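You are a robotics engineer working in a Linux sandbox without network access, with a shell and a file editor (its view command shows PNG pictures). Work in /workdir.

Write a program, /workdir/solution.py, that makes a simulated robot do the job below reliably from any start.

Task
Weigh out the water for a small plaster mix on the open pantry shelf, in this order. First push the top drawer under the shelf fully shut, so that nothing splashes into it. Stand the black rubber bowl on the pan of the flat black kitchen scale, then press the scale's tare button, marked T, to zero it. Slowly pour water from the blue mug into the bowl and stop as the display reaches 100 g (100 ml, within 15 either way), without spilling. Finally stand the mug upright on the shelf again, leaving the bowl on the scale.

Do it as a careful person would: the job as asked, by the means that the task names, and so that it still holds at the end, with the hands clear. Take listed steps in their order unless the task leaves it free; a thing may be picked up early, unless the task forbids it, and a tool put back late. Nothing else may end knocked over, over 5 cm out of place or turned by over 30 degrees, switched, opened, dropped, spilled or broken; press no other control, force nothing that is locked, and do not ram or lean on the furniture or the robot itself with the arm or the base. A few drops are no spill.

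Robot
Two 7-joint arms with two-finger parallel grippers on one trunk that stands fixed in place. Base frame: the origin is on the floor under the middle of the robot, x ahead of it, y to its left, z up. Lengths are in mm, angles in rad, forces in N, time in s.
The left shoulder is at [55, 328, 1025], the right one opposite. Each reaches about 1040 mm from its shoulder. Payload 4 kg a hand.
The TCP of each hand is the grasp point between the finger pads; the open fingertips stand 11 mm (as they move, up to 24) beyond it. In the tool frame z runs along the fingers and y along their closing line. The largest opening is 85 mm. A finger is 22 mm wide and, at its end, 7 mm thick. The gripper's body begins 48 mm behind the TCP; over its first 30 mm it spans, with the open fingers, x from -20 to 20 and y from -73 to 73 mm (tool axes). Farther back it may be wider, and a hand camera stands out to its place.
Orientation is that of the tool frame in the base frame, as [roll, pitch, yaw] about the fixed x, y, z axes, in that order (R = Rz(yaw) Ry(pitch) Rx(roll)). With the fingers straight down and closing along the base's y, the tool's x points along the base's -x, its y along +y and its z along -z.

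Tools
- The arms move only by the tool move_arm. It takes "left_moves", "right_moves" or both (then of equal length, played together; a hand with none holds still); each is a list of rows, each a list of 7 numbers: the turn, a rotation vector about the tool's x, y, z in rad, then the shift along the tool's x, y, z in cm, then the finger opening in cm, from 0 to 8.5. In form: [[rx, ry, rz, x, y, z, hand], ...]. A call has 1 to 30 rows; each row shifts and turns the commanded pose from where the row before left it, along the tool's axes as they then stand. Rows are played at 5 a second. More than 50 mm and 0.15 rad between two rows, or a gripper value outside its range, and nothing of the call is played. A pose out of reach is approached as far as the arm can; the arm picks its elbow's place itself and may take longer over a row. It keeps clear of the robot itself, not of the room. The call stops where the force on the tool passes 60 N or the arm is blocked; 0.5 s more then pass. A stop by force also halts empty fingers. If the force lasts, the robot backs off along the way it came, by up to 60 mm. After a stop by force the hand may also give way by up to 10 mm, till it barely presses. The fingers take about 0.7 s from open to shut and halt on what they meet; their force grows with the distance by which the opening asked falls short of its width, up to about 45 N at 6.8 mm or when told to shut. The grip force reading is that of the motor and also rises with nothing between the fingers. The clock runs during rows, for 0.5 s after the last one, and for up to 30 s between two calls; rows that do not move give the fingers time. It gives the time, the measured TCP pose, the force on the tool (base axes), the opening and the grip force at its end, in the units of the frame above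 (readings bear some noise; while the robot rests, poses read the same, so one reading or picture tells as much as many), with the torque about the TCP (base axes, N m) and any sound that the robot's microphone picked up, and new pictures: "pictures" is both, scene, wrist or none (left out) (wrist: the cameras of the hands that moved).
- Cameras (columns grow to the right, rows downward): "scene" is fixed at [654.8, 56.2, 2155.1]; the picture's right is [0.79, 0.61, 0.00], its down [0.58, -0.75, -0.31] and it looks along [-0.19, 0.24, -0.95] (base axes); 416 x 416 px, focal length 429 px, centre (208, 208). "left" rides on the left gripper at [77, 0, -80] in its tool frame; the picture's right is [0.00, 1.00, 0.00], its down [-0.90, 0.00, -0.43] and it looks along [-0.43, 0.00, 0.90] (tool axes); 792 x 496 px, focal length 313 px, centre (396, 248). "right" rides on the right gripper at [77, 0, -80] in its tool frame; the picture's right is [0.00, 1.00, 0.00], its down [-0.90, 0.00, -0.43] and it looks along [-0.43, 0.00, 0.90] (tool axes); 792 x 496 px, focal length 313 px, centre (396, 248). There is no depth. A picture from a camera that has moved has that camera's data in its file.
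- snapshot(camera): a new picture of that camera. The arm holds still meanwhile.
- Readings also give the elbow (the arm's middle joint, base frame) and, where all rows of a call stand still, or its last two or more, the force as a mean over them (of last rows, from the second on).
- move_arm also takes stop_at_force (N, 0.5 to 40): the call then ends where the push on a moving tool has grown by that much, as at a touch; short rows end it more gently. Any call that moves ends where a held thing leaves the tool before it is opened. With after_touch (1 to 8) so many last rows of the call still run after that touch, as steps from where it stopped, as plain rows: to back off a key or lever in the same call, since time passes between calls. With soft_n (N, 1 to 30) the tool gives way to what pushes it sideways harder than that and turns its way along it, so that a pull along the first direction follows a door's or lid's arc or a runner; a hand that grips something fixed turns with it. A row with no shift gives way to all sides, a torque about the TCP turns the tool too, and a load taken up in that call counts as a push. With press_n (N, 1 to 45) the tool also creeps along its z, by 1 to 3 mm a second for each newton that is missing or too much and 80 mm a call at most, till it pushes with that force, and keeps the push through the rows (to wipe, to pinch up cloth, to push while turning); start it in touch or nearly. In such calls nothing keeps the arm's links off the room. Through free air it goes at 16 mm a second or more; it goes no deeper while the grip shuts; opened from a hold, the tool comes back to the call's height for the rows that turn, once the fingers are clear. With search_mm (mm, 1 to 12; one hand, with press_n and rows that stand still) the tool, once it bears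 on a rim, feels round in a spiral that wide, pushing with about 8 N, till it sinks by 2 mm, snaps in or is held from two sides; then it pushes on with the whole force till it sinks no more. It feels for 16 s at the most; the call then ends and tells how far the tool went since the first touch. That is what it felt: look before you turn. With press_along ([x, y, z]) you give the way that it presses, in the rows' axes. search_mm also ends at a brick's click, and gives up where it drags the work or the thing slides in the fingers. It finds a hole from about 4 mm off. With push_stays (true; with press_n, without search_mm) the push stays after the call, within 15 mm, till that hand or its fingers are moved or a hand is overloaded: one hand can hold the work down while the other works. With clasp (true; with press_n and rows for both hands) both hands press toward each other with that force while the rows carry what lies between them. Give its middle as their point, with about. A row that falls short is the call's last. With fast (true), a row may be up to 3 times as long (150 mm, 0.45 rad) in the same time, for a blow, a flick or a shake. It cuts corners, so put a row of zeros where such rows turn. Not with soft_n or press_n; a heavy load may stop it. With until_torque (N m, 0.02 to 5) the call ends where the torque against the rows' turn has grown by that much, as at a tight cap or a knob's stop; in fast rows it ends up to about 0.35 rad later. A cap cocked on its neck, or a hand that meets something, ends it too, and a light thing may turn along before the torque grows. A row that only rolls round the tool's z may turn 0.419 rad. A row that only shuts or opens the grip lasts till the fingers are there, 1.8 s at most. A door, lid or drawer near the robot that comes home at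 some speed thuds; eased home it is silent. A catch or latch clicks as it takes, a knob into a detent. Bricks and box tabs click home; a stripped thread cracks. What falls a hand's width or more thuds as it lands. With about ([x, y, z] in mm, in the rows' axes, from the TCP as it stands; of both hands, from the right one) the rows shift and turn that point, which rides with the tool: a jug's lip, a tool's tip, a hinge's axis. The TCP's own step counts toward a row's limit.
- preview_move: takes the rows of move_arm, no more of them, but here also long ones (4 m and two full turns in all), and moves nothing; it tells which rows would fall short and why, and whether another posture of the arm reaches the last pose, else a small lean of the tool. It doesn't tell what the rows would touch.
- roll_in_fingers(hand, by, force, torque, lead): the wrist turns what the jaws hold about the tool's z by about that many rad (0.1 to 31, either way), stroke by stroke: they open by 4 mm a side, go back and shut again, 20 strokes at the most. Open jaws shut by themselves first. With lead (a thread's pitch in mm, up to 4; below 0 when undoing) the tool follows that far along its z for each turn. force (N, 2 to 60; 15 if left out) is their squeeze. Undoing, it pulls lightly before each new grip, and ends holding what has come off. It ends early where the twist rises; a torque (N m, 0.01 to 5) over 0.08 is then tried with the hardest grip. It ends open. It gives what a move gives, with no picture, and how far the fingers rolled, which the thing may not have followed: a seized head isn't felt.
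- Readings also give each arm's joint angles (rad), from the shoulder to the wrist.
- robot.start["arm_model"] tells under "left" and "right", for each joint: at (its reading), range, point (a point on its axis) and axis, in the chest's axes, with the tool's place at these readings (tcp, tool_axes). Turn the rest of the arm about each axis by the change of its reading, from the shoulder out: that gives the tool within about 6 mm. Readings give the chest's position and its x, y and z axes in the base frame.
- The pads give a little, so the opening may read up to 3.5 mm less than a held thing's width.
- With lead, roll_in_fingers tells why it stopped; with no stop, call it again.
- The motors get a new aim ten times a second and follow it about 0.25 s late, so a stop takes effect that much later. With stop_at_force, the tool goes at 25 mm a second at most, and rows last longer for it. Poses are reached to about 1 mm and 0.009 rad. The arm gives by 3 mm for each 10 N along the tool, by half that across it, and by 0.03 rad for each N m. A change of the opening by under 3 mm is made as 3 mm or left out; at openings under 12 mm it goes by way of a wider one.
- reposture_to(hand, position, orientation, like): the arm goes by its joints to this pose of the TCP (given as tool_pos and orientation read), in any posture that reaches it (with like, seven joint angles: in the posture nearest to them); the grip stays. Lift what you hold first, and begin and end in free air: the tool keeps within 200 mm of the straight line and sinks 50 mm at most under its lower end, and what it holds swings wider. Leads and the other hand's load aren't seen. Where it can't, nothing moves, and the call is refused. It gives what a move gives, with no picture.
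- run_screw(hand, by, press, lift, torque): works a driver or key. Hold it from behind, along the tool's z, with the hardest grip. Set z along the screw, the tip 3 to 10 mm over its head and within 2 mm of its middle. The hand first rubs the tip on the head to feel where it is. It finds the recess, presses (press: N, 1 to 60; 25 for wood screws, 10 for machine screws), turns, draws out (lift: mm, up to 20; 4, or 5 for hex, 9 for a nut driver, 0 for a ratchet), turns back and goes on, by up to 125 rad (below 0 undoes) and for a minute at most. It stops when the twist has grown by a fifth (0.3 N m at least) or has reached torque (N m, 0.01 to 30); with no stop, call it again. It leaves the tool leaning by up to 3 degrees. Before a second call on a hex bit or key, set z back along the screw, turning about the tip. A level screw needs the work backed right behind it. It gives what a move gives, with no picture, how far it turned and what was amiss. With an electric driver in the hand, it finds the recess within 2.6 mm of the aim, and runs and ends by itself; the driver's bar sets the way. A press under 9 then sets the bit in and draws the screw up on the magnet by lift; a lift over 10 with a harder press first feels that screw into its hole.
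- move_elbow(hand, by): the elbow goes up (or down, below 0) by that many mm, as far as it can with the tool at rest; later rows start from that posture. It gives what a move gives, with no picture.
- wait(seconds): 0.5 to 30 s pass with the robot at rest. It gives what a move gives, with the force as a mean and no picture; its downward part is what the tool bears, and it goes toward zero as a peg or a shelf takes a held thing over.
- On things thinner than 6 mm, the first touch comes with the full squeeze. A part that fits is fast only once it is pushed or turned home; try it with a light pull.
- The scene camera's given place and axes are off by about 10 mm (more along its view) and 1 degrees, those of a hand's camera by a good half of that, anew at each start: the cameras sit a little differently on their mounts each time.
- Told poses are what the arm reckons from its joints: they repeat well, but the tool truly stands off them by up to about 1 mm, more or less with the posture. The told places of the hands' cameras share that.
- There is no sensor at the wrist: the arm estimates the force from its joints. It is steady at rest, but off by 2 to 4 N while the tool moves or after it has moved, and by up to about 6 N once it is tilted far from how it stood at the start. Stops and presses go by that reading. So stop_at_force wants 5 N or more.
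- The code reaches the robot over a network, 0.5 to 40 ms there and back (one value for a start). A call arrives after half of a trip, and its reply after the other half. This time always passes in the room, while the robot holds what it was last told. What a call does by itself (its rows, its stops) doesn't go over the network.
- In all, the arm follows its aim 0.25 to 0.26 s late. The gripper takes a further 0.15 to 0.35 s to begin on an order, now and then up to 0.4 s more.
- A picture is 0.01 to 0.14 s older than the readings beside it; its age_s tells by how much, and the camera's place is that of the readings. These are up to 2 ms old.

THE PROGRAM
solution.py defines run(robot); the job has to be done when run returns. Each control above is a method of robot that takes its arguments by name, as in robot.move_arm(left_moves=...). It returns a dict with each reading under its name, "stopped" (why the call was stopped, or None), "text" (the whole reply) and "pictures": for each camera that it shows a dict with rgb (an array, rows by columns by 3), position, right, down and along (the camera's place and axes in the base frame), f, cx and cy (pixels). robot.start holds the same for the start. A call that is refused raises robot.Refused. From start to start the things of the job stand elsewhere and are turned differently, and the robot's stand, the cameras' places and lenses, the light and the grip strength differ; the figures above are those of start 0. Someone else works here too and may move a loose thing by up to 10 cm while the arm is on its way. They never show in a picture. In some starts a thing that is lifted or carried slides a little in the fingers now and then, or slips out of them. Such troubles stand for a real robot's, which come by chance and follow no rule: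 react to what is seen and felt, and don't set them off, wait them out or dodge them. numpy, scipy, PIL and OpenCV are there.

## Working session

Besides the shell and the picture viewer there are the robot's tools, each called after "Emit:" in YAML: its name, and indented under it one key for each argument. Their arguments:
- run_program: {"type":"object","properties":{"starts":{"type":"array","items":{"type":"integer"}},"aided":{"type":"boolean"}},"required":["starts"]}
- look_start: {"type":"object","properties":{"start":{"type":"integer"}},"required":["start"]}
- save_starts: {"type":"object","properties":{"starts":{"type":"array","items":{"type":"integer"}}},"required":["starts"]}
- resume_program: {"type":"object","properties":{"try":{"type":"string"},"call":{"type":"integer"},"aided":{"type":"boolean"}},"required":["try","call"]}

Start 0 reads:
time: 0.0
left_tool_pos: [373.7, 335.9, 1129.1]
left_orientation: [3.142, 0.0, -3.14]
left_ft_force: [0.0, 0.0, 0.0]
left_ft_torque: [0.0, 0.0, 0.0]
left_grip_width: 85.2
left_grip_force: 0.1
left_joint angles: [-1.89, -0.33, -1.384, 1.567, -0.323, 1.634, -2.646]
left_elbow: [95.0, 192.1, 1421.1]
right_tool_pos: [373.2, -335.5, 1128.6]
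right_orientation: [-3.14, -0.002, -3.14]
right_ft_force: [0.0, 0.0, 0.0]
right_ft_torque: [0.0, 0.0, 0.0]
right_grip_width: 85.2
right_grip_force: 0.1
right_joint angles: [2.042, -0.733, 1.049, 1.62, 0.653, 1.874, 2.238]
right_elbow: [194.0, -573.0, 1341.2]
chest position: [0.2, 0.2, 1024.8]
chest axes: [[1.0, 0.0, 0.0], [0.0, 1.0, 0.0], [0.0, 0.0, 1.0]]
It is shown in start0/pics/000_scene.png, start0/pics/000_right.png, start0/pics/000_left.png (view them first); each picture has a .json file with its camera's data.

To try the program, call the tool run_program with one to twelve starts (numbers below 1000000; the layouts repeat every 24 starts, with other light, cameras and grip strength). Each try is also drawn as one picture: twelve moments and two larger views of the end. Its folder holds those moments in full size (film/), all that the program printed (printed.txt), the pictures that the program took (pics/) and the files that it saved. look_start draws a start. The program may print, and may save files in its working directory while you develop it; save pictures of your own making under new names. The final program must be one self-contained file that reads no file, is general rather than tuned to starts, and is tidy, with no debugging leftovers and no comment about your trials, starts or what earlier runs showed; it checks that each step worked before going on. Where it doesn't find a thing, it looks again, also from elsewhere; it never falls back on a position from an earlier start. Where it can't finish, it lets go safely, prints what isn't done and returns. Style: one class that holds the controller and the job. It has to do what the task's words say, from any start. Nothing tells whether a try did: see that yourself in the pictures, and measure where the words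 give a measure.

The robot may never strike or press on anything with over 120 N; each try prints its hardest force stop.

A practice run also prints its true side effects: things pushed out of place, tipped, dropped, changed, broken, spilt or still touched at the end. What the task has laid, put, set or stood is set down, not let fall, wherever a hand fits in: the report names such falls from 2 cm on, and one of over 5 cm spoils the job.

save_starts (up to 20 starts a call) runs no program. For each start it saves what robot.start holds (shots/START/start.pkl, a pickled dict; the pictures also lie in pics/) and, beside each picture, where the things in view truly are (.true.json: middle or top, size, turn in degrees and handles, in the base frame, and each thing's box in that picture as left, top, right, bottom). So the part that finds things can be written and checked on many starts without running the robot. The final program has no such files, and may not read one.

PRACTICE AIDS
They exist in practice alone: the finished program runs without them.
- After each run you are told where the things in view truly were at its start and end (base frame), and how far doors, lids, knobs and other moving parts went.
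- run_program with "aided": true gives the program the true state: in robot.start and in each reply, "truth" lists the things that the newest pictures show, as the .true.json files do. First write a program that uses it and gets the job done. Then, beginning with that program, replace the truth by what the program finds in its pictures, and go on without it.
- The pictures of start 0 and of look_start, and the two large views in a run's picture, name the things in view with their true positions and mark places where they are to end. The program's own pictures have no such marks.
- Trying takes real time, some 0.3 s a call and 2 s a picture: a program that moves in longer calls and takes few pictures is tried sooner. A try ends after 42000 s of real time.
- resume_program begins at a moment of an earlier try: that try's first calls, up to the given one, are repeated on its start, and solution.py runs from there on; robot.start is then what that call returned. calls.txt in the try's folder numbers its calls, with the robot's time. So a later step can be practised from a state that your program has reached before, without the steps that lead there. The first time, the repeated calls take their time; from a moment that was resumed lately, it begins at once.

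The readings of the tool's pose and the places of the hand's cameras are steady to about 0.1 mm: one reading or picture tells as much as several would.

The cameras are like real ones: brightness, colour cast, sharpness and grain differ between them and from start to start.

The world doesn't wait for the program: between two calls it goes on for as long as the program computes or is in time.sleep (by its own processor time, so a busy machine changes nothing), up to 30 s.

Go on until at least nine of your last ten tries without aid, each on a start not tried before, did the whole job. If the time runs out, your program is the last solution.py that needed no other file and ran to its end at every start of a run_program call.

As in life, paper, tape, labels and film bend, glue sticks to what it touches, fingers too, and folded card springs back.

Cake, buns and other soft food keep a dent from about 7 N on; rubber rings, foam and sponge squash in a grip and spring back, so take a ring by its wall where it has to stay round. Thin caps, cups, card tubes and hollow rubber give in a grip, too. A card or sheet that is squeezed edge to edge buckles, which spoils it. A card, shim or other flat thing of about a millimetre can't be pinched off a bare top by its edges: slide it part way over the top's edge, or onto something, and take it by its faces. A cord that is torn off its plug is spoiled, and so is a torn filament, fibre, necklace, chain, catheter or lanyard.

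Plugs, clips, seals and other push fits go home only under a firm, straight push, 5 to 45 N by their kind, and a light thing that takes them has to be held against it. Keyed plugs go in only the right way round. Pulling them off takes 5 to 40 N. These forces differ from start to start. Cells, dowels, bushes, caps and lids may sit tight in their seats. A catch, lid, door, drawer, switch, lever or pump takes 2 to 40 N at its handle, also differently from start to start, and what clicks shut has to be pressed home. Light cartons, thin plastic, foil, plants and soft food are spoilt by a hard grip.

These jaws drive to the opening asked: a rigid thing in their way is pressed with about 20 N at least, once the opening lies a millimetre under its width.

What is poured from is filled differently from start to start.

```bash
cd /workdir; ls -laR . | head -50; cat start0/pics/*.json; nproc; python3 -V; python3 -c "import cv2, scipy, numpy; print(cv2.__version__, scipy.__version__, numpy.__version__)"
```

```text
.:
total 16
drwxr-xr-x  4 agent agent 4096 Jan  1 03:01 .
drwxr-xr-x 22 root  root  4096 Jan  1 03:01 ..
drwxr-xr-x  2 agent agent 4096 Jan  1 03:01 pics
drwxr-xr-x  3 agent agent 4096 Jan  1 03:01 start0

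./pics:
total 8
drwxr-xr-x 2 agent agent 4096 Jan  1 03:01 .
drwxr-xr-x 4 agent agent 4096 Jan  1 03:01 ..

./start0:
total 12
drwxr-xr-x 3 agent agent 4096 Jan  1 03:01 .
drwxr-xr-x 4 agent agent 4096 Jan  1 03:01 ..
drwxr-xr-x 2 agent agent 4096 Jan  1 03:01 pics

./start0/pics:
total 1368
drwxr-xr-x 2 agent agent   4096 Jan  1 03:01 .
drwxr-xr-x 3 agent agent   4096 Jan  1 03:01 ..
-rw-r--r-- 1 agent agent    192 Jan  1  1970 000_left.json
-rw-r--r-- 1 agent agent 509449 Jan  1  1970 000_left.png
-rw-r--r-- 1 agent agent    196 Jan  1  1970 000_right.json
-rw-r--r-- 1 agent agent 604851 Jan  1  1970 000_right.png
-rw-r--r-- 1 agent agent    192 Jan  1  1970 000_scene.json
-rw-r--r-- 1 agent agent 261079 Jan  1  1970 000_scene.png
{"position": [297.0, 335.5, 1209.1], "right": [-0.001, 1.0, 0.0004], "down": [0.9029, 0.0007, 0.4299], "along": [0.4299, 0.0008, -0.9029], "f": 313.4, "cx": 396.0, "cy": 248.0, "age_s": 0.042}{"position": [297.1, -336.3, 1208.9], "right": [-0.0025, 1.0, -0.0023], "down": [0.9036, 0.0032, 0.4283], "along": [0.4283, -0.0011, -0.9036], "f": 313.4, "cx": 396.0, "cy": 248.0, "age_s": 0.047}{"position": [654.8, 56.2, 2155.1], "right": [0.7915, 0.6111, 0.0], "down": [0.5812, -0.7527, -0.3093], "along": [-0.189, 0.2448, -0.951], "f": 429.4, "cx": 208.0, "cy": 208.0, "age_s": 0.095}2
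Python 3.13.15
4.12.0 1.16.1 2.3.5
```

View /workdir/start0/pics/000_scene.png

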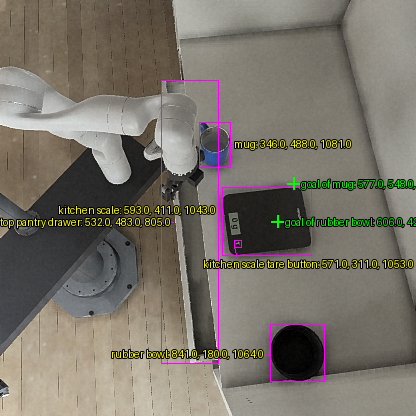

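View /workdir/start0/pics/000_right.png

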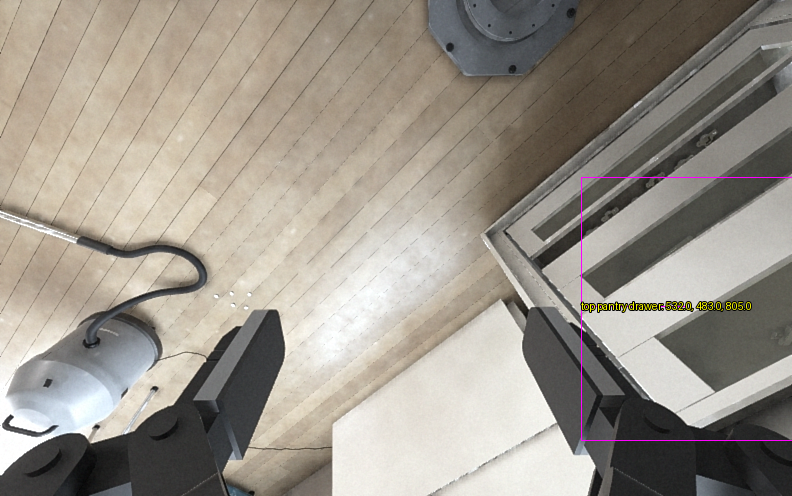

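View /workdir/start0/pics/000_left.png

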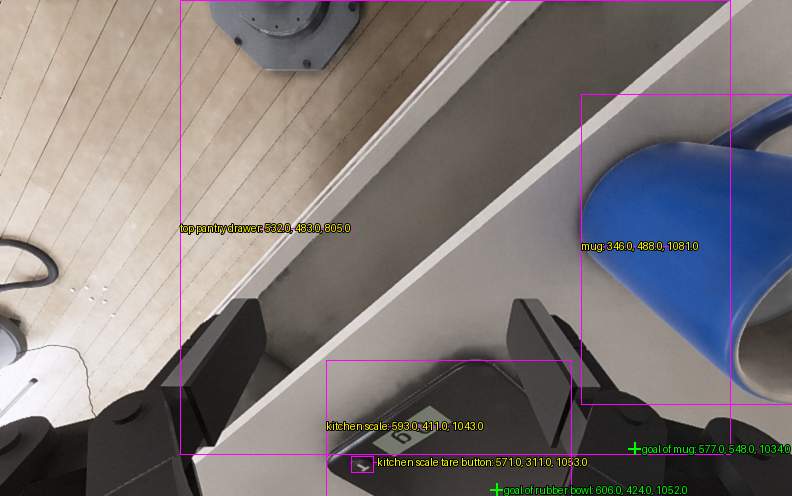

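Emit:
save_starts:
  starts: [0,1,2,3,4,5,6,7,8,9,10,11,12,13,14,15,16,17,18,19]

```text
shots/0: start.pkl, pics/000_scene.true.json, pics/000_right.true.json, pics/000_left.true.json
shots/1: start.pkl, pics/000_scene.true.json, pics/000_right.true.json, pics/000_left.true.json
shots/2: start.pkl, pics/000_scene.true.json, pics/000_right.true.json, pics/000_left.true.json
shots/3: start.pkl, pics/000_scene.true.json, pics/000_right.true.json, pics/000_left.true.json
shots/4: start.pkl, pics/000_scene.true.json, pics/000_right.true.json, pics/000_left.true.json
shots/5: start.pkl, pics/000_scene.true.json, pics/000_right.true.json, pics/000_left.true.json
shots/6: start.pkl, pics/000_scene.true.json, pics/000_right.true.json, pics/000_left.true.json
shots/7: start.pkl, pics/000_scene.true.json, pics/000_right.true.json, pics/000_left.true.json
shots/8: start.pkl, pics/000_scene.true.json, pics/000_right.true.json, pics/000_left.true.json
shots/9: start.pkl, pics/000_scene.true.json, pics/000_right.true.json, pics/000_left.true.json
shots/10: start.pkl, pics/000_scene.true.json, pics/000_right.true.json, pics/000_left.true.json
shots/11: start.pkl, pics/000_scene.true.json, pics/000_right.true.json, pics/000_left.true.json
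shots/12: start.pkl, pics/000_scene.true.json, pics/000_right.true.json, pics/000_left.true.json
shots/13: start.pkl, pics/000_scene.true.json, pics/000_right.true.json, pics/000_left.true.json
shots/14: start.pkl, pics/000_scene.true.json, pics/000_right.true.json, pics/000_left.true.json
shots/15: start.pkl, pics/000_scene.true.json, pics/000_right.true.json, pics/000_left.true.json
shots/16: start.pkl, pics/000_scene.true.json, pics/000_right.true.json, pics/000_left.true.json
shots/17: start.pkl, pics/000_scene.true.json, pics/000_right.true.json, pics/000_left.true.json
shots/18: start.pkl, pics/000_scene.true.json, pics/000_right.true.json, pics/000_left.true.json
shots/19: start.pkl, pics/000_scene.true.json, pics/000_right.true.json, pics/000_left.true.json
```

```bash
cd /workdir; ls -R shots | head -40; cat shots/0/pics/*.true.json
```

```text
shots:
0
1
10
11
12
13
14
15
16
17
18
19
2
3
4
5
6
7
8
9

shots/0:
pics
start.pkl

shots/0/pics:
000_left.json
000_left.png
000_left.true.json
000_right.json
000_right.png
000_right.true.json
000_scene.json
000_scene.png
000_scene.true.json

shots/1:
pics
start.pkl
{"time_s": 0.0, "things": [{"name": "top pantry drawer", "centre": [532.0, 483.0, 805.0], "handles": [[360.0, 310.0, 954.0]], "moves": "slides", "axis": [-0.71, -0.71, 0.0], "now": 100.0, "shut_open": [0.0, 430.0], "box": [180, 0, 730, 454]}, {"name": "rubber bowl", "centre": [841.0, 180.0, 1064.0], "size": [120.0, 117.0, 60.0], "yaw": 175.0, "tilt": 0, "foot_top_z": [1034.0, 1094.0]}, {"name": "kitchen scale pan", "top": [606.0, 424.0, 1052.0], "size": [146.0, 140.0], "yaw": -45.0}, {"name": "kitchen scale tare button", "centre": [571.0, 311.0, 1053.0], "handles": [[571.0, 311.0, 1055.0]], "moves": "slides", "axis": [0.0, 0.0, -1.0], "now": -0.0, "shut_open":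 [0.0, 2.0], "box": [351, 456, 373, 472]}, {"name": "mug", "centre": [346.0, 488.0, 1081.0], "size": [116.0, 78.0, 95.0], "yaw": 157.0, "tilt": 0, "foot_top_z": [1034.0, 1129.0], "handles": [[297.0, 509.0, 1089.0]], "box": [581, 94, 792, 404]}, {"name": "pantry shelf", "top": [577.0, 548.0, 1034.0], "size": [920.0, 440.0], "yaw": -45.0}, {"name": "kitchen scale", "centre": [593.0, 411.0, 1043.0], "size": [170.0, 220.0, 18.0], "yaw": -45.0, "tilt": 0, "foot_top_z": [1034.0, 1052.0], "box": [326, 360, 571, 496]}]}{"time_s": 0.0, "things": [{"name": "top pantry drawer", "centre": [532.0, 483.0, 805.0], "handles": [[360.0, 310.0, 954.0]], "moves": "slides", "axis": [-0.71, -0.71, 0.0], "now": 100.0, "shut_open": [0.0, 430.0], "box": [581, 177, 792, 440]}, {"name": "rubber bowl", "centre": [841.0, 180.0, 1064.0], "size": [120.0, 117.0, 60.0], "yaw": 175.0, "tilt": 0, "foot_top_z": [1034.0, 1094.0]}, {"name": "kitchen scale pan", "top": [606.0, 424.0, 1052.0], "size": [146.0, 140.0], "yaw": -45.0}, {"name": "kitchen scale tare button", "centre": [571.0, 311.0, 1053.0], "handles": [[571.0, 311.0, 1055.0]], "moves": "slides", "axis": [0.0, 0.0, -1.0], "now": -0.0, "shut_open": [0.0, 2.0]}, {"name": "mug", "centre": [346.0, 488.0, 1081.0], "size": [116.0, 78.0, 95.0], "yaw": 157.0, "tilt": 0, "foot_top_z": [1034.0, 1129.0], "handles": [[297.0, 509.0, 1089.0]]}, {"name": "pantry shelf", "top": [577.0, 548.0, 1034.0], "size": [920.0, 440.0], "yaw": -45.0}, {"name": "kitchen scale", "centre": [593.0, 411.0, 1043.0], "size": [170.0, 220.0, 18.0], "yaw": -45.0, "tilt": 0, "foot_top_z": [1034.0, 1052.0]}]}{"time_s": 0.0, "things": [{"name": "top pantry drawer", "centre": [532.0, 483.0, 805.0], "handles": [[360.0, 310.0, 954.0]], "moves": "slides", "axis": [-0.71, -0.71, 0.0], "now": 100.0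, "shut_open": [0.0, 430.0], "box": [161, 80, 218, 363]}, {"name": "rubber bowl", "centre": [841.0, 180.0, 1064.0], "size": [120.0, 117.0, 60.0], "yaw": 175.0, "tilt": 0, "foot_top_z": [1034.0, 1094.0], "box": [270, 324, 324, 381]}, {"name": "kitchen scale pan", "top": [606.0, 424.0, 1052.0], "size": [146.0, 140.0], "yaw": -45.0}, {"name": "kitchen scale tare button", "centre": [571.0, 311.0, 1053.0], "handles": [[571.0, 311.0, 1055.0]], "moves": "slides", "axis": [0.0, 0.0, -1.0], "now": -0.0, "shut_open": [0.0, 2.0], "box": [234, 240, 241, 247]}, {"name": "mug", "centre": [346.0, 488.0, 1081.0], "size": [116.0, 78.0, 95.0], "yaw": 157.0, "tilt": 0, "foot_top_z": [1034.0, 1129.0], "handles": [[297.0, 509.0, 1089.0]], "box": [199, 122, 230, 167]}, {"name": "pantry shelf", "top": [577.0, 548.0, 1034.0], "size": [920.0, 440.0], "yaw": -45.0}, {"name": "kitchen scale", "centre": [593.0, 411.0, 1043.0], "size": [170.0, 220.0, 18.0], "yaw": -45.0, "tilt": 0, "foot_top_z": [1034.0, 1052.0], "box": [222, 187, 311, 255]}]}
```

Emit:
save_starts:
  starts: [20,21,22,23,24,25,26,27,28,29,30,31,32,33,34,35,36,37,38,39]

```text
shots/20: start.pkl, pics/000_scene.true.json, pics/000_right.true.json, pics/000_left.true.json
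shots/21: start.pkl, pics/000_scene.true.json, pics/000_right.true.json, pics/000_left.true.json
shots/22: start.pkl, pics/000_scene.true.json, pics/000_right.true.json, pics/000_left.true.json
shots/23: start.pkl, pics/000_scene.true.json, pics/000_right.true.json, pics/000_left.true.json
shots/24: start.pkl, pics/000_scene.true.json, pics/000_right.true.json, pics/000_left.true.json
shots/25: start.pkl, pics/000_scene.true.json, pics/000_right.true.json, pics/000_left.true.json
shots/26: start.pkl, pics/000_scene.true.json, pics/000_right.true.json, pics/000_left.true.json
shots/27: start.pkl, pics/000_scene.true.json, pics/000_right.true.json, pics/000_left.true.json
shots/28: start.pkl, pics/000_scene.true.json, pics/000_right.true.json, pics/000_left.true.json
shots/29: start.pkl, pics/000_scene.true.json, pics/000_right.true.json, pics/000_left.true.json
shots/30: start.pkl, pics/000_scene.true.json, pics/000_right.true.json, pics/000_left.true.json
shots/31: start.pkl, pics/000_scene.true.json, pics/000_right.true.json, pics/000_left.true.json
shots/32: start.pkl, pics/000_scene.true.json, pics/000_right.true.json, pics/000_left.true.json
shots/33: start.pkl, pics/000_scene.true.json, pics/000_right.true.json, pics/000_left.true.json
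shots/34: start.pkl, pics/000_scene.true.json, pics/000_right.true.json, pics/000_left.true.json
shots/35: start.pkl, pics/000_scene.true.json, pics/000_right.true.json, pics/000_left.true.json
shots/36: start.pkl, pics/000_scene.true.json, pics/000_right.true.json, pics/000_left.true.json
shots/37: start.pkl, pics/000_scene.true.json, pics/000_right.true.json, pics/000_left.true.json
shots/38: start.pkl, pics/000_scene.true.json, pics/000_right.true.json, pics/000_left.true.json
shots/39: start.pkl, pics/000_scene.true.json, pics/000_right.true.json, pics/000_left.true.json
```

```bash
cd /workdir; mkdir -p dev; cat > dev/summ.py <<'E'
import pickle, json, numpy as np, glob, os
from PIL import Image
np.set_printoptions(precision=3, suppress=True, linewidth=200)
s=pickle.load(open('shots/0/start.pkl','rb'))
for k,v in s.items():
    if k=='pictures':
        for c,p in v.items(): print(c,{a:(b.shape if a=='rgb' else b) for a,b in p.items()})
    else: print(k,v)
N=sorted(int(x) for x in os.listdir('shots'))
for i in N:
    s=pickle.load(open(f'shots/{i}/start.pkl','rb'))
    t={x['name']:x for x in json.load(open(f'shots/{i}/pics/000_scene.true.json'))['things']}
    print(i,'shelf',t['pantry shelf']['top'],t['pantry shelf']['size'],t['pantry shelf']['yaw'],'drawer',t['top pantry drawer']['now'],t['top pantry drawer']['handles'],'cam',np.array(s['pictures']['scene']['position']),'chest',s['chest position'] if 'chest position' in s else '')
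    for n in ['rubber bowl','mug','kitchen scale']:
        print('    ',n,t[n]['centre'],t[n]['size'],t[n]['yaw'],t[n].get('handles',''))
    print('    ',[n for n in t if n not in ['rubber bowl','mug','kitchen scale','pantry shelf','top pantry drawer','kitchen scale pan','kitchen scale tare button']])
for b in range(0,24,12):
    im=Image.new('RGB',(416*4,416*3))
    for j in range(12):
        im.paste(Image.fromarray(pickle.load(open(f'shots/{b+j}/start.pkl','rb'))['pictures']['scene']['rgb']),(416*(j%4),416*(j//4)))
    im.save(f'dev/scenes{b}.png')
E
python3 dev/summ.py
```

```text
stopped None
text time: 0.0
left_tool_pos: [373.7, 335.9, 1129.1]
left_orientation: [3.142, 0.0, -3.14]
left_ft_force: [0.0, 0.0, 0.0]
left_ft_torque: [0.0, 0.0, 0.0]
left_grip_width: 85.2
left_grip_force: 0.1
left_joint angles: [-1.89, -0.33, -1.384, 1.567, -0.323, 1.634, -2.646]
left_elbow: [95.0, 192.1, 1421.1]
right_tool_pos: [373.2, -335.5, 1128.6]
right_orientation: [-3.14, -0.002, -3.14]
right_ft_force: [0.0, 0.0, 0.0]
right_ft_torque: [0.0, 0.0, 0.0]
right_grip_width: 85.2
right_grip_force: 0.1
right_joint angles: [2.042, -0.733, 1.049, 1.62, 0.653, 1.874, 2.238]
right_elbow: [194.0, -573.0, 1341.2]
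chest position: [0.2, 0.2, 1024.8]
chest axes: [[1.0, 0.0, 0.0], [0.0, 1.0, 0.0], [0.0, 0.0, 1.0]]
time 0.0
left_tool_pos [373.7, 335.9, 1129.1]
left_orientation [3.142, 0.0, -3.14]
left_ft_force [0.0, 0.0, 0.0]
left_ft_torque [0.0, 0.0, 0.0]
left_grip_width 85.2
left_grip_force 0.1
left_joint angles [-1.89, -0.33, -1.384, 1.567, -0.323, 1.634, -2.646]
left_elbow [95.0, 192.1, 1421.1]
right_tool_pos [373.2, -335.5, 1128.6]
right_orientation [-3.14, -0.002, -3.14]
right_ft_force [0.0, 0.0, 0.0]
right_ft_torque [0.0, 0.0, 0.0]
right_grip_width 85.2
right_grip_force 0.1
right_joint angles [2.042, -0.733, 1.049, 1.62, 0.653, 1.874, 2.238]
right_elbow [194.0, -573.0, 1341.2]
chest position [0.2, 0.2, 1024.8]
chest axes [[1.0, 0.0, 0.0], [0.0, 1.0, 0.0], [0.0, 0.0, 1.0]]
scene {'position': array([ 654.8,   56.2, 2155.1]), 'right': array([0.791, 0.611, 0.   ]), 'down': array([ 0.581, -0.753, -0.309]), 'along': array([-0.189,  0.245, -0.951]), 'f': 429.4, 'cx': 208.0, 'cy': 208.0, 'age_s': 0.095, 'rgb': (416, 416, 3)}
right {'position': array([ 297.1, -336.3, 1208.9]), 'right': array([-0.003,  1.   , -0.002]), 'down': array([0.904, 0.003, 0.428]), 'along': array([ 0.428, -0.001, -0.904]), 'f': 313.4, 'cx': 396.0, 'cy': 248.0, 'age_s': 0.047, 'rgb': (496, 792, 3)}
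left {'position': array([ 297. ,  335.5, 1209.1]), 'right': array([-0.001,  1.   ,  0.   ]), 'down': array([0.903, 0.001, 0.43 ]), 'along': array([ 0.43 ,  0.001, -0.903]), 'f': 313.4, 'cx': 396.0, 'cy': 248.0, 'age_s': 0.042, 'rgb': (496, 792, 3)}
arm_model {'left': {'at': [-1.89072, -0.32952, -1.3837, 1.56818, -0.32358, 1.63363, -2.64627], 'range': [[-3.05433, 3.05433], [-2.19911, 2.19911], [-3.05433, 3.05433], [0.03491, 2.53073], [-3.05433, 3.05433], [-2.04204, 2.04204], [-3.05433, 3.05433]], 'point': [[60.0, 330.0, -128.4], [54.9, 328.3, 0.0], [70.2, 261.7, 199.1], [94.6, 191.8, 396.1], [280.6, 285.6, 407.1], [373.6, 335.8, 413.8], [373.6, 335.7, 246.3]], 'axis': [[0.0, 0.0, -1.0], [-0.9493, -0.3144, 0.0], [0.1017, -0.3071, 0.9462], [-0.4689, 0.8241, 0.3179], [0.8777, 0.4752, 0.0627], [-0.4761, 0.8794, 0.0005], [-0.0003, 0.0004, -1.0]], 'slides': [False, False, False, False, False, False, False], 'tcp': [373.6, 335.8, 104.3], 'tool_axes': [[-1.0, -0.001, 0.0003], [-0.001, 1.0, 0.0004], [-0.0003, 0.0004, -1.0]]}, 'right': {'at': [2.04256, -0.73374, 1.04964, 1.61949, 0.6531, 1.87518, 2.23751], 'range': [[-3.05433, 3.05433], [-2.19911, 2.19911], [-3.05433, 3.05433], [0.03491, 2.53073], [-3.05433, 3.05433], [-2.04204, 2.04204], [-3.05433, 3.05433]], 'point': [[60.0, -330.0, -128.4], [64.8, -327.6, 0.0], [134.5, -450.2, 156.2], [193.8, -573.5, 316.2], [311.9, -414.6, 381.8], [374.2, -334.9, 413.2], [373.6, -335.1, 245.7]], 'axis': [[0.0, 0.0, 1.0], [-0.8908, -0.4544, 0.0], [-0.3043, 0.5966, -0.7427], [-0.7361, 0.3476, 0.5808], [-0.5891, -0.7516, -0.2968], [-0.7872, 0.6167, 0.0007], [0.0024, 0.0019, 1.0]], 'slides': [False, False, False, False, False, False, False], 'tcp': [373.3, -335.4, 103.7], 'tool_axes': [[-1.0, -0.0021, 0.0024], [-0.0021, 1.0, -0.0019], [-0.0024, -0.0019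, -1.0]]}}
0 shelf [577.0, 548.0, 1034.0] [920.0, 440.0] -45.0 drawer 100.0 [[360.0, 310.0, 954.0]] cam [ 654.8   56.2 2155.1] chest [0.2, 0.2, 1024.8]
     rubber bowl [841.0, 180.0, 1064.0] [120.0, 117.0, 60.0] 175.0 
     mug [346.0, 488.0, 1081.0] [116.0, 78.0, 95.0] 157.0 [[297.0, 509.0, 1089.0]]
     kitchen scale [593.0, 411.0, 1043.0] [170.0, 220.0, 18.0] -45.0 
     []
1 shelf [946.0, 79.0, 1034.0] [920.0, 440.0] -90.0 drawer 100.0 [[624.0, 65.0, 954.0]] cam [ 520.2  150.8 2091.3] chest [0.0, 0.2, 1024.9]
     rubber bowl [750.0, -289.0, 1064.0] [120.0, 117.0, 60.0] 15.0 
     mug [763.0, 302.0, 1081.0] [116.0, 78.0, 95.0] 2.0 [[816.0, 304.0, 1089.0]]Traceback (most recent call last):
  File "/workdir/dev/summ.py", line 15, in <module>
    print('    ',n,t[n]['centre'],t[n]['size'],t[n]['yaw'],t[n].get('handles',''))
                   ~^^^
KeyError: 'kitchen scale'
```

```bash
cd /workdir; cat > dev/summ.py <<'E'
import pickle, json, numpy as np, glob, os
from PIL import Image
np.set_printoptions(precision=0, suppress=True, linewidth=200)
N=sorted(int(x) for x in os.listdir('shots'))
for i in N:
    s=pickle.load(open(f'shots/{i}/start.pkl','rb'))
    t={x['name']:x for x in json.load(open(f'shots/{i}/pics/000_scene.true.json'))['things']}
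    sh=t['pantry shelf']; a=np.radians(sh['yaw']); U=np.array([np.cos(a),np.sin(a)]); V=np.array([-U[1],U[0]]); c=np.array(sh['top'][:2])
    loc=lambda p: np.array([(np.array(p[:2])-c)@U,(np.array(p[:2])-c)@V])
    d=t.get('top pantry drawer',{})
    print(i,'shelf',sh['top'],sh['size'],sh['yaw'],'drawer',d.get('now'),loc(d['handles'][0]) if d else '','cam',np.array(s['pictures']['scene']['position']),'robot',loc([0,0]),'chest',s['chest position'],s['left_tool_pos'],s['right_tool_pos'])
    for n in ['rubber bowl','mug','kitchen scale','kitchen scale tare button']:
        if n in t: print('    ',n,t[n]['centre'],'loc',loc(t[n]['centre']),t[n].get('size'),(t[n].get('yaw',0)-sh['yaw']+180)%360-180)
    print('    ',[n for n in t if n not in ['rubber bowl','mug','kitchen scale','pantry shelf','top pantry drawer','kitchen scale pan','kitchen scale tare button']])
for b in range(0,24,12):
    im=Image.new('RGB',(416*4,416*3))
    for j in range(12):
        im.paste(Image.fromarray(pickle.load(open(f'shots/{b+j}/start.pkl','rb'))['pictures']['scene']['rgb']),(416*(j%4),416*(j//4)))
    im.save(f'dev/scenes{b}.png')
E
python3 dev/summ.py
```

```text
0 shelf [577.0, 548.0, 1034.0] [920.0, 440.0] -45.0 drawer 100.0 [  15. -322.] cam [ 655.   56. 2155.] robot [ -21. -795.] chest [0.2, 0.2, 1024.8] [373.7, 335.9, 1129.1] [373.2, -335.5, 1128.6]
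     rubber bowl [841.0, 180.0, 1064.0] loc [447. -74.] [120.0, 117.0, 60.0] -140.0
     mug [346.0, 488.0, 1081.0] loc [-121. -206.] [116.0, 78.0, 95.0] -158.0
     kitchen scale [593.0, 411.0, 1043.0] loc [108. -86.] [170.0, 220.0, 18.0] 0.0
     kitchen scale tare button [571.0, 311.0, 1053.0] loc [ 163. -172.] None 45.0
     []
1 shelf [946.0, 79.0, 1034.0] [920.0, 440.0] -90.0 drawer 100.0 [  14. -322.] cam [ 520.  151. 2091.] robot [  79. -946.] chest [0.0, 0.2, 1024.9] [373.8, 335.1, 1129.2] [373.2, -335.1, 1129.2]
     rubber bowl [750.0, -289.0, 1064.0] loc [ 368. -196.] [120.0, 117.0, 60.0] 105.0
     mug [763.0, 302.0, 1081.0] loc [-223. -183.] [116.0, 78.0, 95.0] 92.0
     []
2 shelf [796.0, 29.0, 1034.0] [920.0, 440.0] -90.0 drawer 100.0 [  14. -322.] cam [ 349. -141. 2072.] robot [  29. -796.] chest [0.1, 0.2, 1024.8] [373.7, 335.3, 1128.9] [373.6, -335.8, 1128.7]
     rubber bowl [601.0, -8.0, 1064.0] loc [  37. -195.] [120.0, 117.0, 60.0] -73.0
     mug [635.0, 371.0, 1081.0] loc [-342. -161.] [116.0, 78.0, 95.0] 113.0
     kitchen scale [710.0, 166.0, 1043.0] loc [-137.  -86.] [170.0, 220.0, 18.0] 0.0
     kitchen scale tare button [624.0, 111.0, 1053.0] loc [ -82. -172.] None 90.0
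     []
3 shelf [796.0, -21.0, 1034.0] [920.0, 440.0] -90.0 drawer 100.0 [  14. -322.] cam [ 802.  221. 2075.] robot [ -21. -796.] chest [-0.1, -0.1, 1024.7] [374.0, 335.1, 1129.6] [374.0, -335.1, 1129.6]
     rubber bowl [782.0, -401.0, 1064.0] loc [380. -14.] [120.0, 117.0, 60.0] 73.0
     mug [770.0, 387.0, 1081.0] loc [-408.  -26.] [116.0, 78.0, 95.0] 125.0
     kitchen scale [627.0, -20.0, 1043.0] loc [  -1. -169.] [170.0, 220.0, 18.0] 0.0
     kitchen scale tare button [541.0, -75.0, 1053.0] loc [  54. -255.] None 90.0
     []
4 shelf [796.0, 79.0, 1034.0] [920.0, 440.0] -90.0 drawer 100.0 [  14. -322.] cam [ 413.   64. 2103.] robot [  79. -796.] chest [0.2, 0.0, 1024.9] [373.7, 335.3, 1129.7] [373.6, -335.3, 1129.3]
     rubber bowl [775.0, -295.0, 1064.0] loc [374. -21.] [120.0, 117.0, 60.0] -66.0
     mug [683.0, 153.0, 1081.0] loc [ -74. -113.] [116.0, 78.0, 95.0] -78.0
     kitchen scale [710.0, -115.0, 1043.0] loc [194. -86.] [170.0, 220.0, 18.0] 0.0
     []
5 shelf [796.0, 29.0, 1034.0] [920.0, 440.0] -90.0 drawer 100.0 [  14. -322.] cam [ 762. -115. 2094.] robot [  29. -796.] chest [0.0, -0.0, 1024.8] [373.7, 335.4, 1129.7] [374.2, -335.6, 1129.2]
     rubber bowl [784.0, -47.0, 1064.0] loc [ 76. -12.] [120.0, 117.0, 60.0] -79.0
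     mug [791.0, 441.0, 1081.0] loc [-412.   -5.] [116.0, 78.0, 95.0] 40.0
     kitchen scale [710.0, 149.0, 1043.0] loc [-120.  -86.] [170.0, 220.0, 18.0] 0.0
     []
6 shelf [796.0, 29.0, 1034.0] [920.0, 440.0] -90.0 drawer 100.0 [  14. -322.] cam [ 713.  203. 2105.] robot [  29. -796.] chest [0.0, 0.1, 1024.7] [373.3, 335.5, 1129.3] [373.5, -335.3, 1129.0]
     rubber bowl [721.0, -205.0, 1064.0] loc [234. -75.] [120.0, 117.0, 60.0] -81.0
     mug [955.0, 212.0, 1081.0] loc [-183.  159.] [116.0, 78.0, 95.0] 11.0
     []
7 shelf [796.0, 79.0, 1034.0] [920.0, 440.0] -90.0 drawer 100.0 [  14. -322.] cam [ 767.  -17. 2100.] robot [  79. -796.] chest [-0.0, -0.0, 1024.8] [374.4, 335.8, 1129.2] [373.9, -335.4, 1129.4]
     rubber bowl [603.0, -293.0, 1064.0] loc [ 372. -193.] [120.0, 117.0, 60.0] -29.0
     mug [796.0, 497.0, 1081.0] loc [-418.    0.] [116.0, 78.0, 95.0] 122.0
     []
8 shelf [796.0, 79.0, 1034.0] [920.0, 440.0] -90.0 drawer 100.0 [  14. -322.] cam [ 881.   53. 2090.] robot [  79. -796.] chest [0.3, -0.1, 1024.7] [374.0, 335.2, 1129.3] [374.0, -334.8, 1129.5]
     rubber bowl [905.0, -253.0, 1064.0] loc [332. 109.] [120.0, 117.0, 60.0] 12.0
     mug [878.0, 275.0, 1081.0] loc [-196.   82.] [116.0, 78.0, 95.0] -128.0
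     kitchen scale [710.0, -64.0, 1043.0] loc [143. -86.] [170.0, 220.0, 18.0] 0.0
     []Traceback (most recent call last):
  File "/workdir/dev/summ.py", line 8, in <module>
    sh=t['pantry shelf']; a=np.radians(sh['yaw']); U=np.array([np.cos(a),np.sin(a)]); V=np.array([-U[1],U[0]]); c=np.array(sh['top'][:2])
       ~^^^^^^^^^^^^^^^^
KeyError: 'pantry shelf'
```

View /workdir/dev/scenes0.png

```text
The path /workdir/dev/scenes0.png does not exist. Please provide a valid path.
```

View /workdir/dev/scenes12.png

```text
The path /workdir/dev/scenes12.png does not exist. Please provide a valid path.
```

```bash
cd /workdir; cat > dev/summ.py <<'E'
import pickle, json, numpy as np, glob, os
from PIL import Image
np.set_printoptions(precision=0, suppress=True, linewidth=200)
N=sorted(int(x) for x in os.listdir('shots'))
for b in range(0,24,12):
    im=Image.new('RGB',(416*4,416*3))
    for j in range(12):
        im.paste(Image.fromarray(pickle.load(open(f'shots/{b+j}/start.pkl','rb'))['pictures']['scene']['rgb']),(416*(j%4),416*(j//4)))
    im.save(f'dev/scenes{b}.png')
for i in N[9:]:
    s=pickle.load(open(f'shots/{i}/start.pkl','rb'))
    t={}
    for c in ['scene','left','right']:
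        t.update({x['name']:x for x in json.load(open(f'shots/{i}/pics/000_{c}.true.json'))['things']})
    if 'pantry shelf' not in t:
        print(i,t); continue
    sh=t['pantry shelf']; a=np.radians(sh['yaw']); U=np.array([np.cos(a),np.sin(a)]); V=np.array([-U[1],U[0]]); c=np.array(sh['top'][:2])
    loc=lambda p: np.array([(np.array(p[:2])-c)@U,(np.array(p[:2])-c)@V])
    d=t.get('top pantry drawer',{})
    print(i,'shelf',sh['top'],sh['yaw'],'drawer',d.get('now'),loc(d['handles'][0]) if d else '','cam',np.array(s['pictures']['scene']['position']),'robot',loc([0,0]),np.array(s['left_tool_pos']),np.array(s['right_tool_pos']))
    for n in ['rubber bowl','mug','kitchen scale']:
        if n in t: print('    ',n,t[n]['centre'],'loc',loc(t[n]['centre']),t[n].get('size'),(t[n].get('yaw',0)-sh['yaw']+180)%360-180)
    o=[n for n in t if n not in ['rubber bowl','mug','kitchen scale','pantry shelf','top pantry drawer','kitchen scale pan','kitchen scale tare button']]
    if o: print(o)
E
python3 dev/summ.py
```

```text
9 {'top pantry drawer': {'name': 'top pantry drawer', 'centre': [718.0, 15.0, 805.0], 'handles': [[474.0, 15.0, 954.0]], 'moves': 'slides', 'axis': [-1.0, 0.0, 0.0], 'now': 100.0, 'shut_open': [0.0, 430.0], 'box': [313, 223, 792, 412]}, 'rubber bowl': {'name': 'rubber bowl', 'centre': [621.0, -349.0, 1064.0], 'size': [120.0, 117.0, 60.0], 'yaw': -7.0, 'tilt': 0, 'foot_top_z': [1034.0, 1094.0], 'box': [323, 449, 443, 496]}, 'kitchen scale pan': {'name': 'kitchen scale pan', 'top': [728.0, -164.0, 1052.0], 'size': [146.0, 140.0], 'yaw': -90.0}, 'mug': {'name': 'mug', 'centre': [743.0, 13.0, 1081.0], 'size': [116.0, 78.0, 95.0], 'yaw': -167.0, 'tilt': 0, 'foot_top_z': [1034.0, 1129.0], 'handles': [[690.0, 1.0, 1089.0]]}, 'kitchen scale': {'name': 'kitchen scale',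 'centre': [710.0, -164.0, 1043.0], 'size': [170.0, 220.0, 18.0], 'yaw': -90.0, 'tilt': 0, 'foot_top_z': [1034.0, 1052.0], 'box': [492, 482, 567, 496]}}
10 shelf [796.0, 29.0, 1034.0] -90.0 drawer 100.0 [  14. -322.] cam [ 808. -158. 2090.] robot [  29. -796.] [ 374.  335. 1129.] [ 374. -335. 1129.]
     rubber bowl [614.0, -283.0, 1064.0] loc [ 312. -182.] [120.0, 117.0, 60.0] 15.0
     mug [799.0, 426.0, 1081.0] loc [-397.    3.] [116.0, 78.0, 95.0] -63.0
11 shelf [796.0, 29.0, 1034.0] -90.0 drawer 100.0 [  14. -322.] cam [ 768.   32. 2113.] robot [  29. -796.] [ 373.  336. 1129.] [ 373. -335. 1129.]
     rubber bowl [772.0, -293.0, 1064.0] loc [322. -24.] [120.0, 117.0, 60.0] 23.0
     mug [623.0, 355.0, 1081.0] loc [-326. -173.] [116.0, 78.0, 95.0] -101.0
     kitchen scale [710.0, -106.0, 1043.0] loc [135. -86.] [170.0, 220.0, 18.0] 0.0
12 shelf [846.0, -21.0, 1034.0] -90.0 drawer 100.0 [  14. -322.] cam [ 772.   26. 2099.] robot [ -21. -846.] [ 374.  336. 1129.] [ 374. -336. 1129.]
     rubber bowl [779.0, -268.0, 1064.0] loc [247. -67.] [120.0, 117.0, 60.0] 10.0
     mug [911.0, 423.0, 1081.0] loc [-444.   65.] [116.0, 78.0, 95.0] -158.0
     kitchen scale [760.0, 142.0, 1043.0] loc [-163.  -86.] [170.0, 220.0, 18.0] 0.0
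13 shelf [796.0, 79.0, 1034.0] -90.0 drawer 100.0 [  14. -322.] cam [ 775.  142. 2110.] robot [  79. -796.] [ 374.  335. 1129.] [ 374. -335. 1129.]
     rubber bowl [655.0, -189.0, 1064.0] loc [ 268. -141.] [120.0, 117.0, 60.0] -114.0
     mug [688.0, 347.0, 1081.0] loc [-268. -108.] [116.0, 78.0, 95.0] 13.0
     kitchen scale [617.0, 80.0, 1043.0] loc [  -1. -179.] [170.0, 220.0, 18.0] 0.0
14 shelf [846.0, 29.0, 1034.0] -90.0 drawer 100.0 [  14. -322.] cam [ 721.  -74. 2117.] robot [  29. -846.] [ 373.  335. 1130.] [ 374. -336. 1129.]
     rubber bowl [828.0, -124.0, 1064.0] loc [153. -18.] [120.0, 117.0, 60.0] -163.0
     mug [917.0, 250.0, 1081.0] loc [-221.   71.] [116.0, 78.0, 95.0] 97.0
15 shelf [619.0, -577.0, 1034.0] -135.0 drawer 100.0 [  15. -322.] cam [ 690. -126. 2160.] robot [  30. -846.] [ 374.  335. 1129.] [ 374. -335. 1129.]
     rubber bowl [571.0, -844.0, 1064.0] loc [223. 155.] [120.0, 117.0, 60.0] 66.0
     mug [817.0, -499.0, 1081.0] loc [-195.   85.] [116.0, 78.0, 95.0] -103.0
     kitchen scale [688.0, -646.0, 1043.0] loc [ 0. 98.] [170.0, 220.0, 18.0] 0.0
['hinge plate']
16 shelf [796.0, 29.0, 1034.0] -90.0 drawer 100.0 [  14. -322.] cam [ 415. -317. 2046.] robot [  29. -796.] [ 374.  336. 1130.] [ 374. -335. 1130.]
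     rubber bowl [753.0, -366.0, 1064.0] loc [395. -43.] [120.0, 117.0, 60.0] 168.0
     mug [780.0, 91.0, 1081.0] loc [-62. -16.] [116.0, 78.0, 95.0] -147.0
     kitchen scale [710.0, -156.0, 1043.0] loc [185. -86.] [170.0, 220.0, 18.0] 0.0
17 shelf [796.0, -21.0, 1034.0] -90.0 drawer 100.0 [  14. -322.] cam [ 798.   67. 2098.] robot [ -21. -796.] [ 374.  335. 1129.] [ 374. -336. 1129.]
     rubber bowl [602.0, -405.0, 1064.0] loc [ 384. -194.] [120.0, 117.0, 60.0] -113.0
     mug [656.0, 401.0, 1081.0] loc [-422. -140.] [116.0, 78.0, 95.0] -177.0
     kitchen scale [663.0, -20.0, 1043.0] loc [  -1. -133.] [170.0, 220.0, 18.0] 0.0
18 shelf [796.0, -21.0, 1034.0] -90.0 drawer 100.0 [  14. -322.] cam [ 737. -128. 2096.] robot [ -21. -796.] [ 374.  335. 1129.] [ 374. -336. 1129.]
     rubber bowl [721.0, -200.0, 1064.0] loc [179. -75.] [120.0, 117.0, 60.0] -10.0
     mug [794.0, 405.0, 1081.0] loc [-426.   -2.] [116.0, 78.0, 95.0] -27.0
     kitchen scale [710.0, 69.0, 1043.0] loc [-90. -86.] [170.0, 220.0, 18.0] 0.0
19 shelf [796.0, 29.0, 1034.0] -90.0 drawer 100.0 [  14. -322.] cam [ 703. -140. 2106.] robot [  29. -796.] [ 373.  335. 1129.] [ 373. -335. 1130.]
     rubber bowl [656.0, -290.0, 1064.0] loc [ 319. -140.] [120.0, 117.0, 60.0] 66.0
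     mug [802.0, 190.0, 1081.0] loc [-161.    6.] [116.0, 78.0, 95.0] -24.0
     kitchen scale [710.0, -85.0, 1043.0] loc [114. -86.] [170.0, 220.0, 18.0] 0.0
20 shelf [846.0, 79.0, 1034.0] -90.0 drawer 100.0 [  14. -322.] cam [ 951.  328. 2054.] robot [  79. -846.] [ 374.  335. 1129.] [ 373. -335. 1129.]
     rubber bowl [815.0, -261.0, 1064.0] loc [340. -31.] [120.0, 117.0, 60.0] 117.0
     mug [880.0, 466.0, 1081.0] loc [-387.   34.] [116.0, 78.0, 95.0] -118.0
     kitchen scale [760.0, 137.0, 1043.0] loc [-58. -86.] [170.0, 220.0, 18.0] 0.0
21 shelf [846.0, 29.0, 1034.0] -90.0 drawer 100.0 [  14. -322.] cam [ 544.  129. 2111.] robot [  29. -846.] [ 373.  334. 1129.] [ 374. -336. 1129.]
     rubber bowl [694.0, -90.0, 1064.0] loc [ 119. -152.] [120.0, 117.0, 60.0] 9.0
     mug [866.0, 417.0, 1081.0] loc [-388.   20.] [116.0, 78.0, 95.0] -110.0
     kitchen scale [760.0, 212.0, 1043.0] loc [-183.  -86.] [170.0, 220.0, 18.0] 0.0
22 shelf [796.0, -71.0, 1034.0] -90.0 drawer 100.0 [  14. -322.] cam [ 888. -239. 2074.] robot [ -71. -796.] [ 374.  335. 1129.] [ 374. -336. 1129.]
     rubber bowl [694.0, -277.0, 1064.0] loc [ 206. -102.] [120.0, 117.0, 60.0] -93.0
     mug [621.0, 285.0, 1081.0] loc [-356. -175.] [116.0, 78.0, 95.0] 143.0
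     kitchen scale [617.0, -70.0, 1043.0] loc [  -1. -179.] [170.0, 220.0, 18.0] 0.0
23 shelf [577.0, 548.0, 1034.0] -45.0 drawer 100.0 [  15. -322.] cam [ 542. -511. 1783.] robot [ -21. -795.] [ 374.  335. 1129.] [ 373. -335. 1129.]
     rubber bowl [721.0, 167.0, 1064.0] loc [ 371. -168.] [120.0, 117.0, 60.0] -56.0
     mug [477.0, 760.0, 1081.0] loc [-221.   79.] [116.0, 78.0, 95.0] 21.0
     kitchen scale [593.0, 412.0, 1043.0] loc [107. -85.] [170.0, 220.0, 18.0] 0.0
['hinge plate']
24 shelf [577.0, 548.0, 1034.0] -45.0 drawer 100.0 [  15. -322.] cam [ 712.  296. 2175.] robot [ -21. -795.] [ 374.  336. 1129.] [ 374. -335. 1129.]
     rubber bowl [841.0, 180.0, 1064.0] loc [447. -74.] [120.0, 117.0, 60.0] -140.0
     mug [346.0, 488.0, 1081.0] loc [-121. -206.] [116.0, 78.0, 95.0] -158.0
     kitchen scale [593.0, 411.0, 1043.0] loc [108. -86.] [170.0, 220.0, 18.0] 0.0
25 shelf [946.0, 79.0, 1034.0] -90.0 drawer 100.0 [  14. -322.] cam [ 721.    5. 2120.] robot [  79. -946.] [ 374.  335. 1129.] [ 373. -335. 1130.]
     rubber bowl [750.0, -289.0, 1064.0] loc [ 368. -196.] [120.0, 117.0, 60.0] 105.0
     mug [763.0, 302.0, 1081.0] loc [-223. -183.] [116.0, 78.0, 95.0] 92.0
26 shelf [796.0, 29.0, 1034.0] -90.0 drawer 100.0 [  14. -322.] cam [ 752.  410. 2042.] robot [  29. -796.] [ 375.  335. 1130.] [ 373. -335. 1129.]
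     rubber bowl [601.0, -8.0, 1064.0] loc [  37. -195.] [120.0, 117.0, 60.0] -73.0
     mug [635.0, 371.0, 1081.0] loc [-342. -161.] [116.0, 78.0, 95.0] 113.0
     kitchen scale [710.0, 166.0, 1043.0] loc [-137.  -86.] [170.0, 220.0, 18.0] 0.0
27 shelf [796.0, -21.0, 1034.0] -90.0 drawer 100.0 [  14. -322.] cam [ 888.  134. 2073.] robot [ -21. -796.] [ 373.  336. 1129.] [ 373. -335. 1129.]
     rubber bowl [782.0, -401.0, 1064.0] loc [380. -14.] [120.0, 117.0, 60.0] 73.0
     mug [770.0, 387.0, 1081.0] loc [-408.  -26.] [116.0, 78.0, 95.0] 125.0
     kitchen scale [627.0, -20.0, 1043.0] loc [  -1. -169.] [170.0, 220.0, 18.0] 0.0
28 shelf [796.0, 79.0, 1034.0] -90.0 drawer 100.0 [  14. -322.] cam [ 535. -212. 2078.] robot [  79. -796.] [ 374.  335. 1129.] [ 374. -336. 1129.]
     rubber bowl [775.0, -295.0, 1064.0] loc [374. -21.] [120.0, 117.0, 60.0] -66.0
     mug [683.0, 153.0, 1081.0] loc [ -74. -113.] [116.0, 78.0, 95.0] -78.0
     kitchen scale [710.0, -115.0, 1043.0] loc [194. -86.] [170.0, 220.0, 18.0] 0.0
29 shelf [796.0, 29.0, 1034.0] -90.0 drawer 100.0 [  14. -322.] cam [ 666.  134. 2110.] robot [  29. -796.] [ 374.  335. 1129.] [ 374. -336. 1129.]
     rubber bowl [784.0, -47.0, 1064.0] loc [ 76. -12.] [120.0, 117.0, 60.0] -79.0
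     mug [791.0, 441.0, 1081.0] loc [-412.   -5.] [116.0, 78.0, 95.0] 40.0
     kitchen scale [710.0, 149.0, 1043.0] loc [-120.  -86.] [170.0, 220.0, 18.0] 0.0
30 shelf [796.0, 29.0, 1034.0] -90.0 drawer 100.0 [  14. -322.] cam [ 748.  -72. 2111.] robot [  29. -796.] [ 374.  335. 1130.] [ 373. -335. 1130.]
     rubber bowl [721.0, -205.0, 1064.0] loc [234. -75.] [120.0, 117.0, 60.0] -81.0
     mug [955.0, 212.0, 1081.0] loc [-183.  159.] [116.0, 78.0, 95.0] 11.0
31 shelf [796.0, 79.0, 1034.0] -90.0 drawer 100.0 [  14. -322.] cam [ 549.   71. 2113.] robot [  79. -796.] [ 374.  336. 1129.] [ 374. -336. 1129.]
     rubber bowl [603.0, -293.0, 1064.0] loc [ 372. -193.] [120.0, 117.0, 60.0] -29.0
     mug [796.0, 497.0, 1081.0] loc [-418.    0.] [116.0, 78.0, 95.0] 122.0
32 shelf [796.0, 79.0, 1034.0] -90.0 drawer 100.0 [  14. -322.] cam [ 508.  208. 2110.] robot [  79. -796.] [ 374.  335. 1129.] [ 374. -335. 1129.]
     rubber bowl [905.0, -253.0, 1064.0] loc [332. 109.] [120.0, 117.0, 60.0] 12.0
     mug [878.0, 275.0, 1081.0] loc [-196.   82.] [116.0, 78.0, 95.0] -128.0
     kitchen scale [710.0, -64.0, 1043.0] loc [143. -86.] [170.0, 220.0, 18.0] 0.0
33 {'top pantry drawer': {'name': 'top pantry drawer', 'centre': [718.0, 15.0, 805.0], 'handles': [[474.0, 15.0, 954.0]], 'moves': 'slides', 'axis': [-1.0, 0.0, 0.0], 'now': 100.0, 'shut_open': [0.0, 430.0], 'box': [322, 215, 792, 398]}, 'rubber bowl': {'name': 'rubber bowl', 'centre': [621.0, -349.0, 1064.0], 'size': [120.0, 117.0, 60.0], 'yaw': -7.0, 'tilt': 0, 'foot_top_z': [1034.0, 1094.0], 'box': [330, 435, 448, 484]}, 'kitchen scale pan': {'name': 'kitchen scale pan', 'top': [728.0, -164.0, 1052.0], 'size': [146.0, 140.0], 'yaw': -90.0}, 'kitchen scale tare button': {'name': 'kitchen scale tare button', 'centre': [624.0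, -219.0, 1053.0], 'handles': [[624.0, -219.0, 1055.0]], 'moves': 'slides', 'axis': [0.0, 0.0, -1.0], 'now': -0.0, 'shut_open': [0.0, 2.0], 'box': [532, 490, 545, 496]}, 'mug': {'name': 'mug', 'centre': [743.0, 13.0, 1081.0], 'size': [116.0, 78.0, 95.0], 'yaw': -167.0, 'tilt': 0, 'foot_top_z': [1034.0, 1129.0], 'handles': [[690.0, 1.0, 1089.0]]}, 'kitchen scale': {'name': 'kitchen scale', 'centre': [710.0, -164.0, 1043.0], 'size': [170.0, 220.0, 18.0], 'yaw': -90.0, 'tilt': 0, 'foot_top_z': [1034.0, 1052.0], 'box': [509, 472, 679, 496]}}
34 shelf [796.0, 29.0, 1034.0] -90.0 drawer 100.0 [  14. -322.] cam [ 759.   10. 2114.] robot [  29. -796.] [ 374.  335. 1129.] [ 374. -335. 1130.]
     rubber bowl [614.0, -283.0, 1064.0] loc [ 312. -182.] [120.0, 117.0, 60.0] 15.0
     mug [799.0, 426.0, 1081.0] loc [-397.    3.] [116.0, 78.0, 95.0] -63.0
35 shelf [796.0, 29.0, 1034.0] -90.0 drawer 100.0 [  14. -322.] cam [ 406. -293. 2049.] robot [  29. -796.] [ 374.  335. 1130.] [ 373. -336. 1129.]
     rubber bowl [772.0, -293.0, 1064.0] loc [322. -24.] [120.0, 117.0, 60.0] 23.0
     mug [623.0, 355.0, 1081.0] loc [-326. -173.] [116.0, 78.0, 95.0] -101.0
     kitchen scale [710.0, -106.0, 1043.0] loc [135. -86.] [170.0, 220.0, 18.0] 0.0
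36 shelf [846.0, -21.0, 1034.0] -90.0 drawer 100.0 [  14. -322.] cam [ 777. -326. 2044.] robot [ -21. -846.] [ 373.  336. 1129.] [ 374. -336. 1129.]
     rubber bowl [779.0, -268.0, 1064.0] loc [247. -67.] [120.0, 117.0, 60.0] 10.0
     mug [911.0, 423.0, 1081.0] loc [-444.   65.] [116.0, 78.0, 95.0] -158.0
     kitchen scale [760.0, 142.0, 1043.0] loc [-163.  -86.] [170.0, 220.0, 18.0] 0.0
37 shelf [796.0, 79.0, 1034.0] -90.0 drawer 100.0 [  14. -322.] cam [ 547.  457. 2050.] robot [  79. -796.] [ 374.  335. 1129.] [ 374. -335. 1130.]
     rubber bowl [655.0, -189.0, 1064.0] loc [ 268. -141.] [120.0, 117.0, 60.0] -114.0
     mug [688.0, 347.0, 1081.0] loc [-268. -108.] [116.0, 78.0, 95.0] 13.0
     kitchen scale [617.0, 80.0, 1043.0] loc [  -1. -179.] [170.0, 220.0, 18.0] 0.0
38 shelf [846.0, 29.0, 1034.0] -90.0 drawer 100.0 [  14. -322.] cam [ 708.  106. 2120.] robot [  29. -846.] [ 374.  335. 1129.] [ 374. -335. 1129.]
     rubber bowl [828.0, -124.0, 1064.0] loc [153. -18.] [120.0, 117.0, 60.0] -163.0
     mug [917.0, 250.0, 1081.0] loc [-221.   71.] [116.0, 78.0, 95.0] 97.0
39 shelf [619.0, -577.0, 1034.0] -135.0 drawer 100.0 [  15. -322.] cam [ 732. -551. 2159.] robot [  30. -846.] [ 374.  336. 1129.] [ 373. -335. 1129.]
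     rubber bowl [571.0, -844.0, 1064.0] loc [223. 155.] [120.0, 117.0, 60.0] 66.0
     mug [817.0, -499.0, 1081.0] loc [-195.   85.] [116.0, 78.0, 95.0] -103.0
     kitchen scale [688.0, -646.0, 1043.0] loc [ 0. 98.] [170.0, 220.0, 18.0] 0.0
['hinge plate']
```

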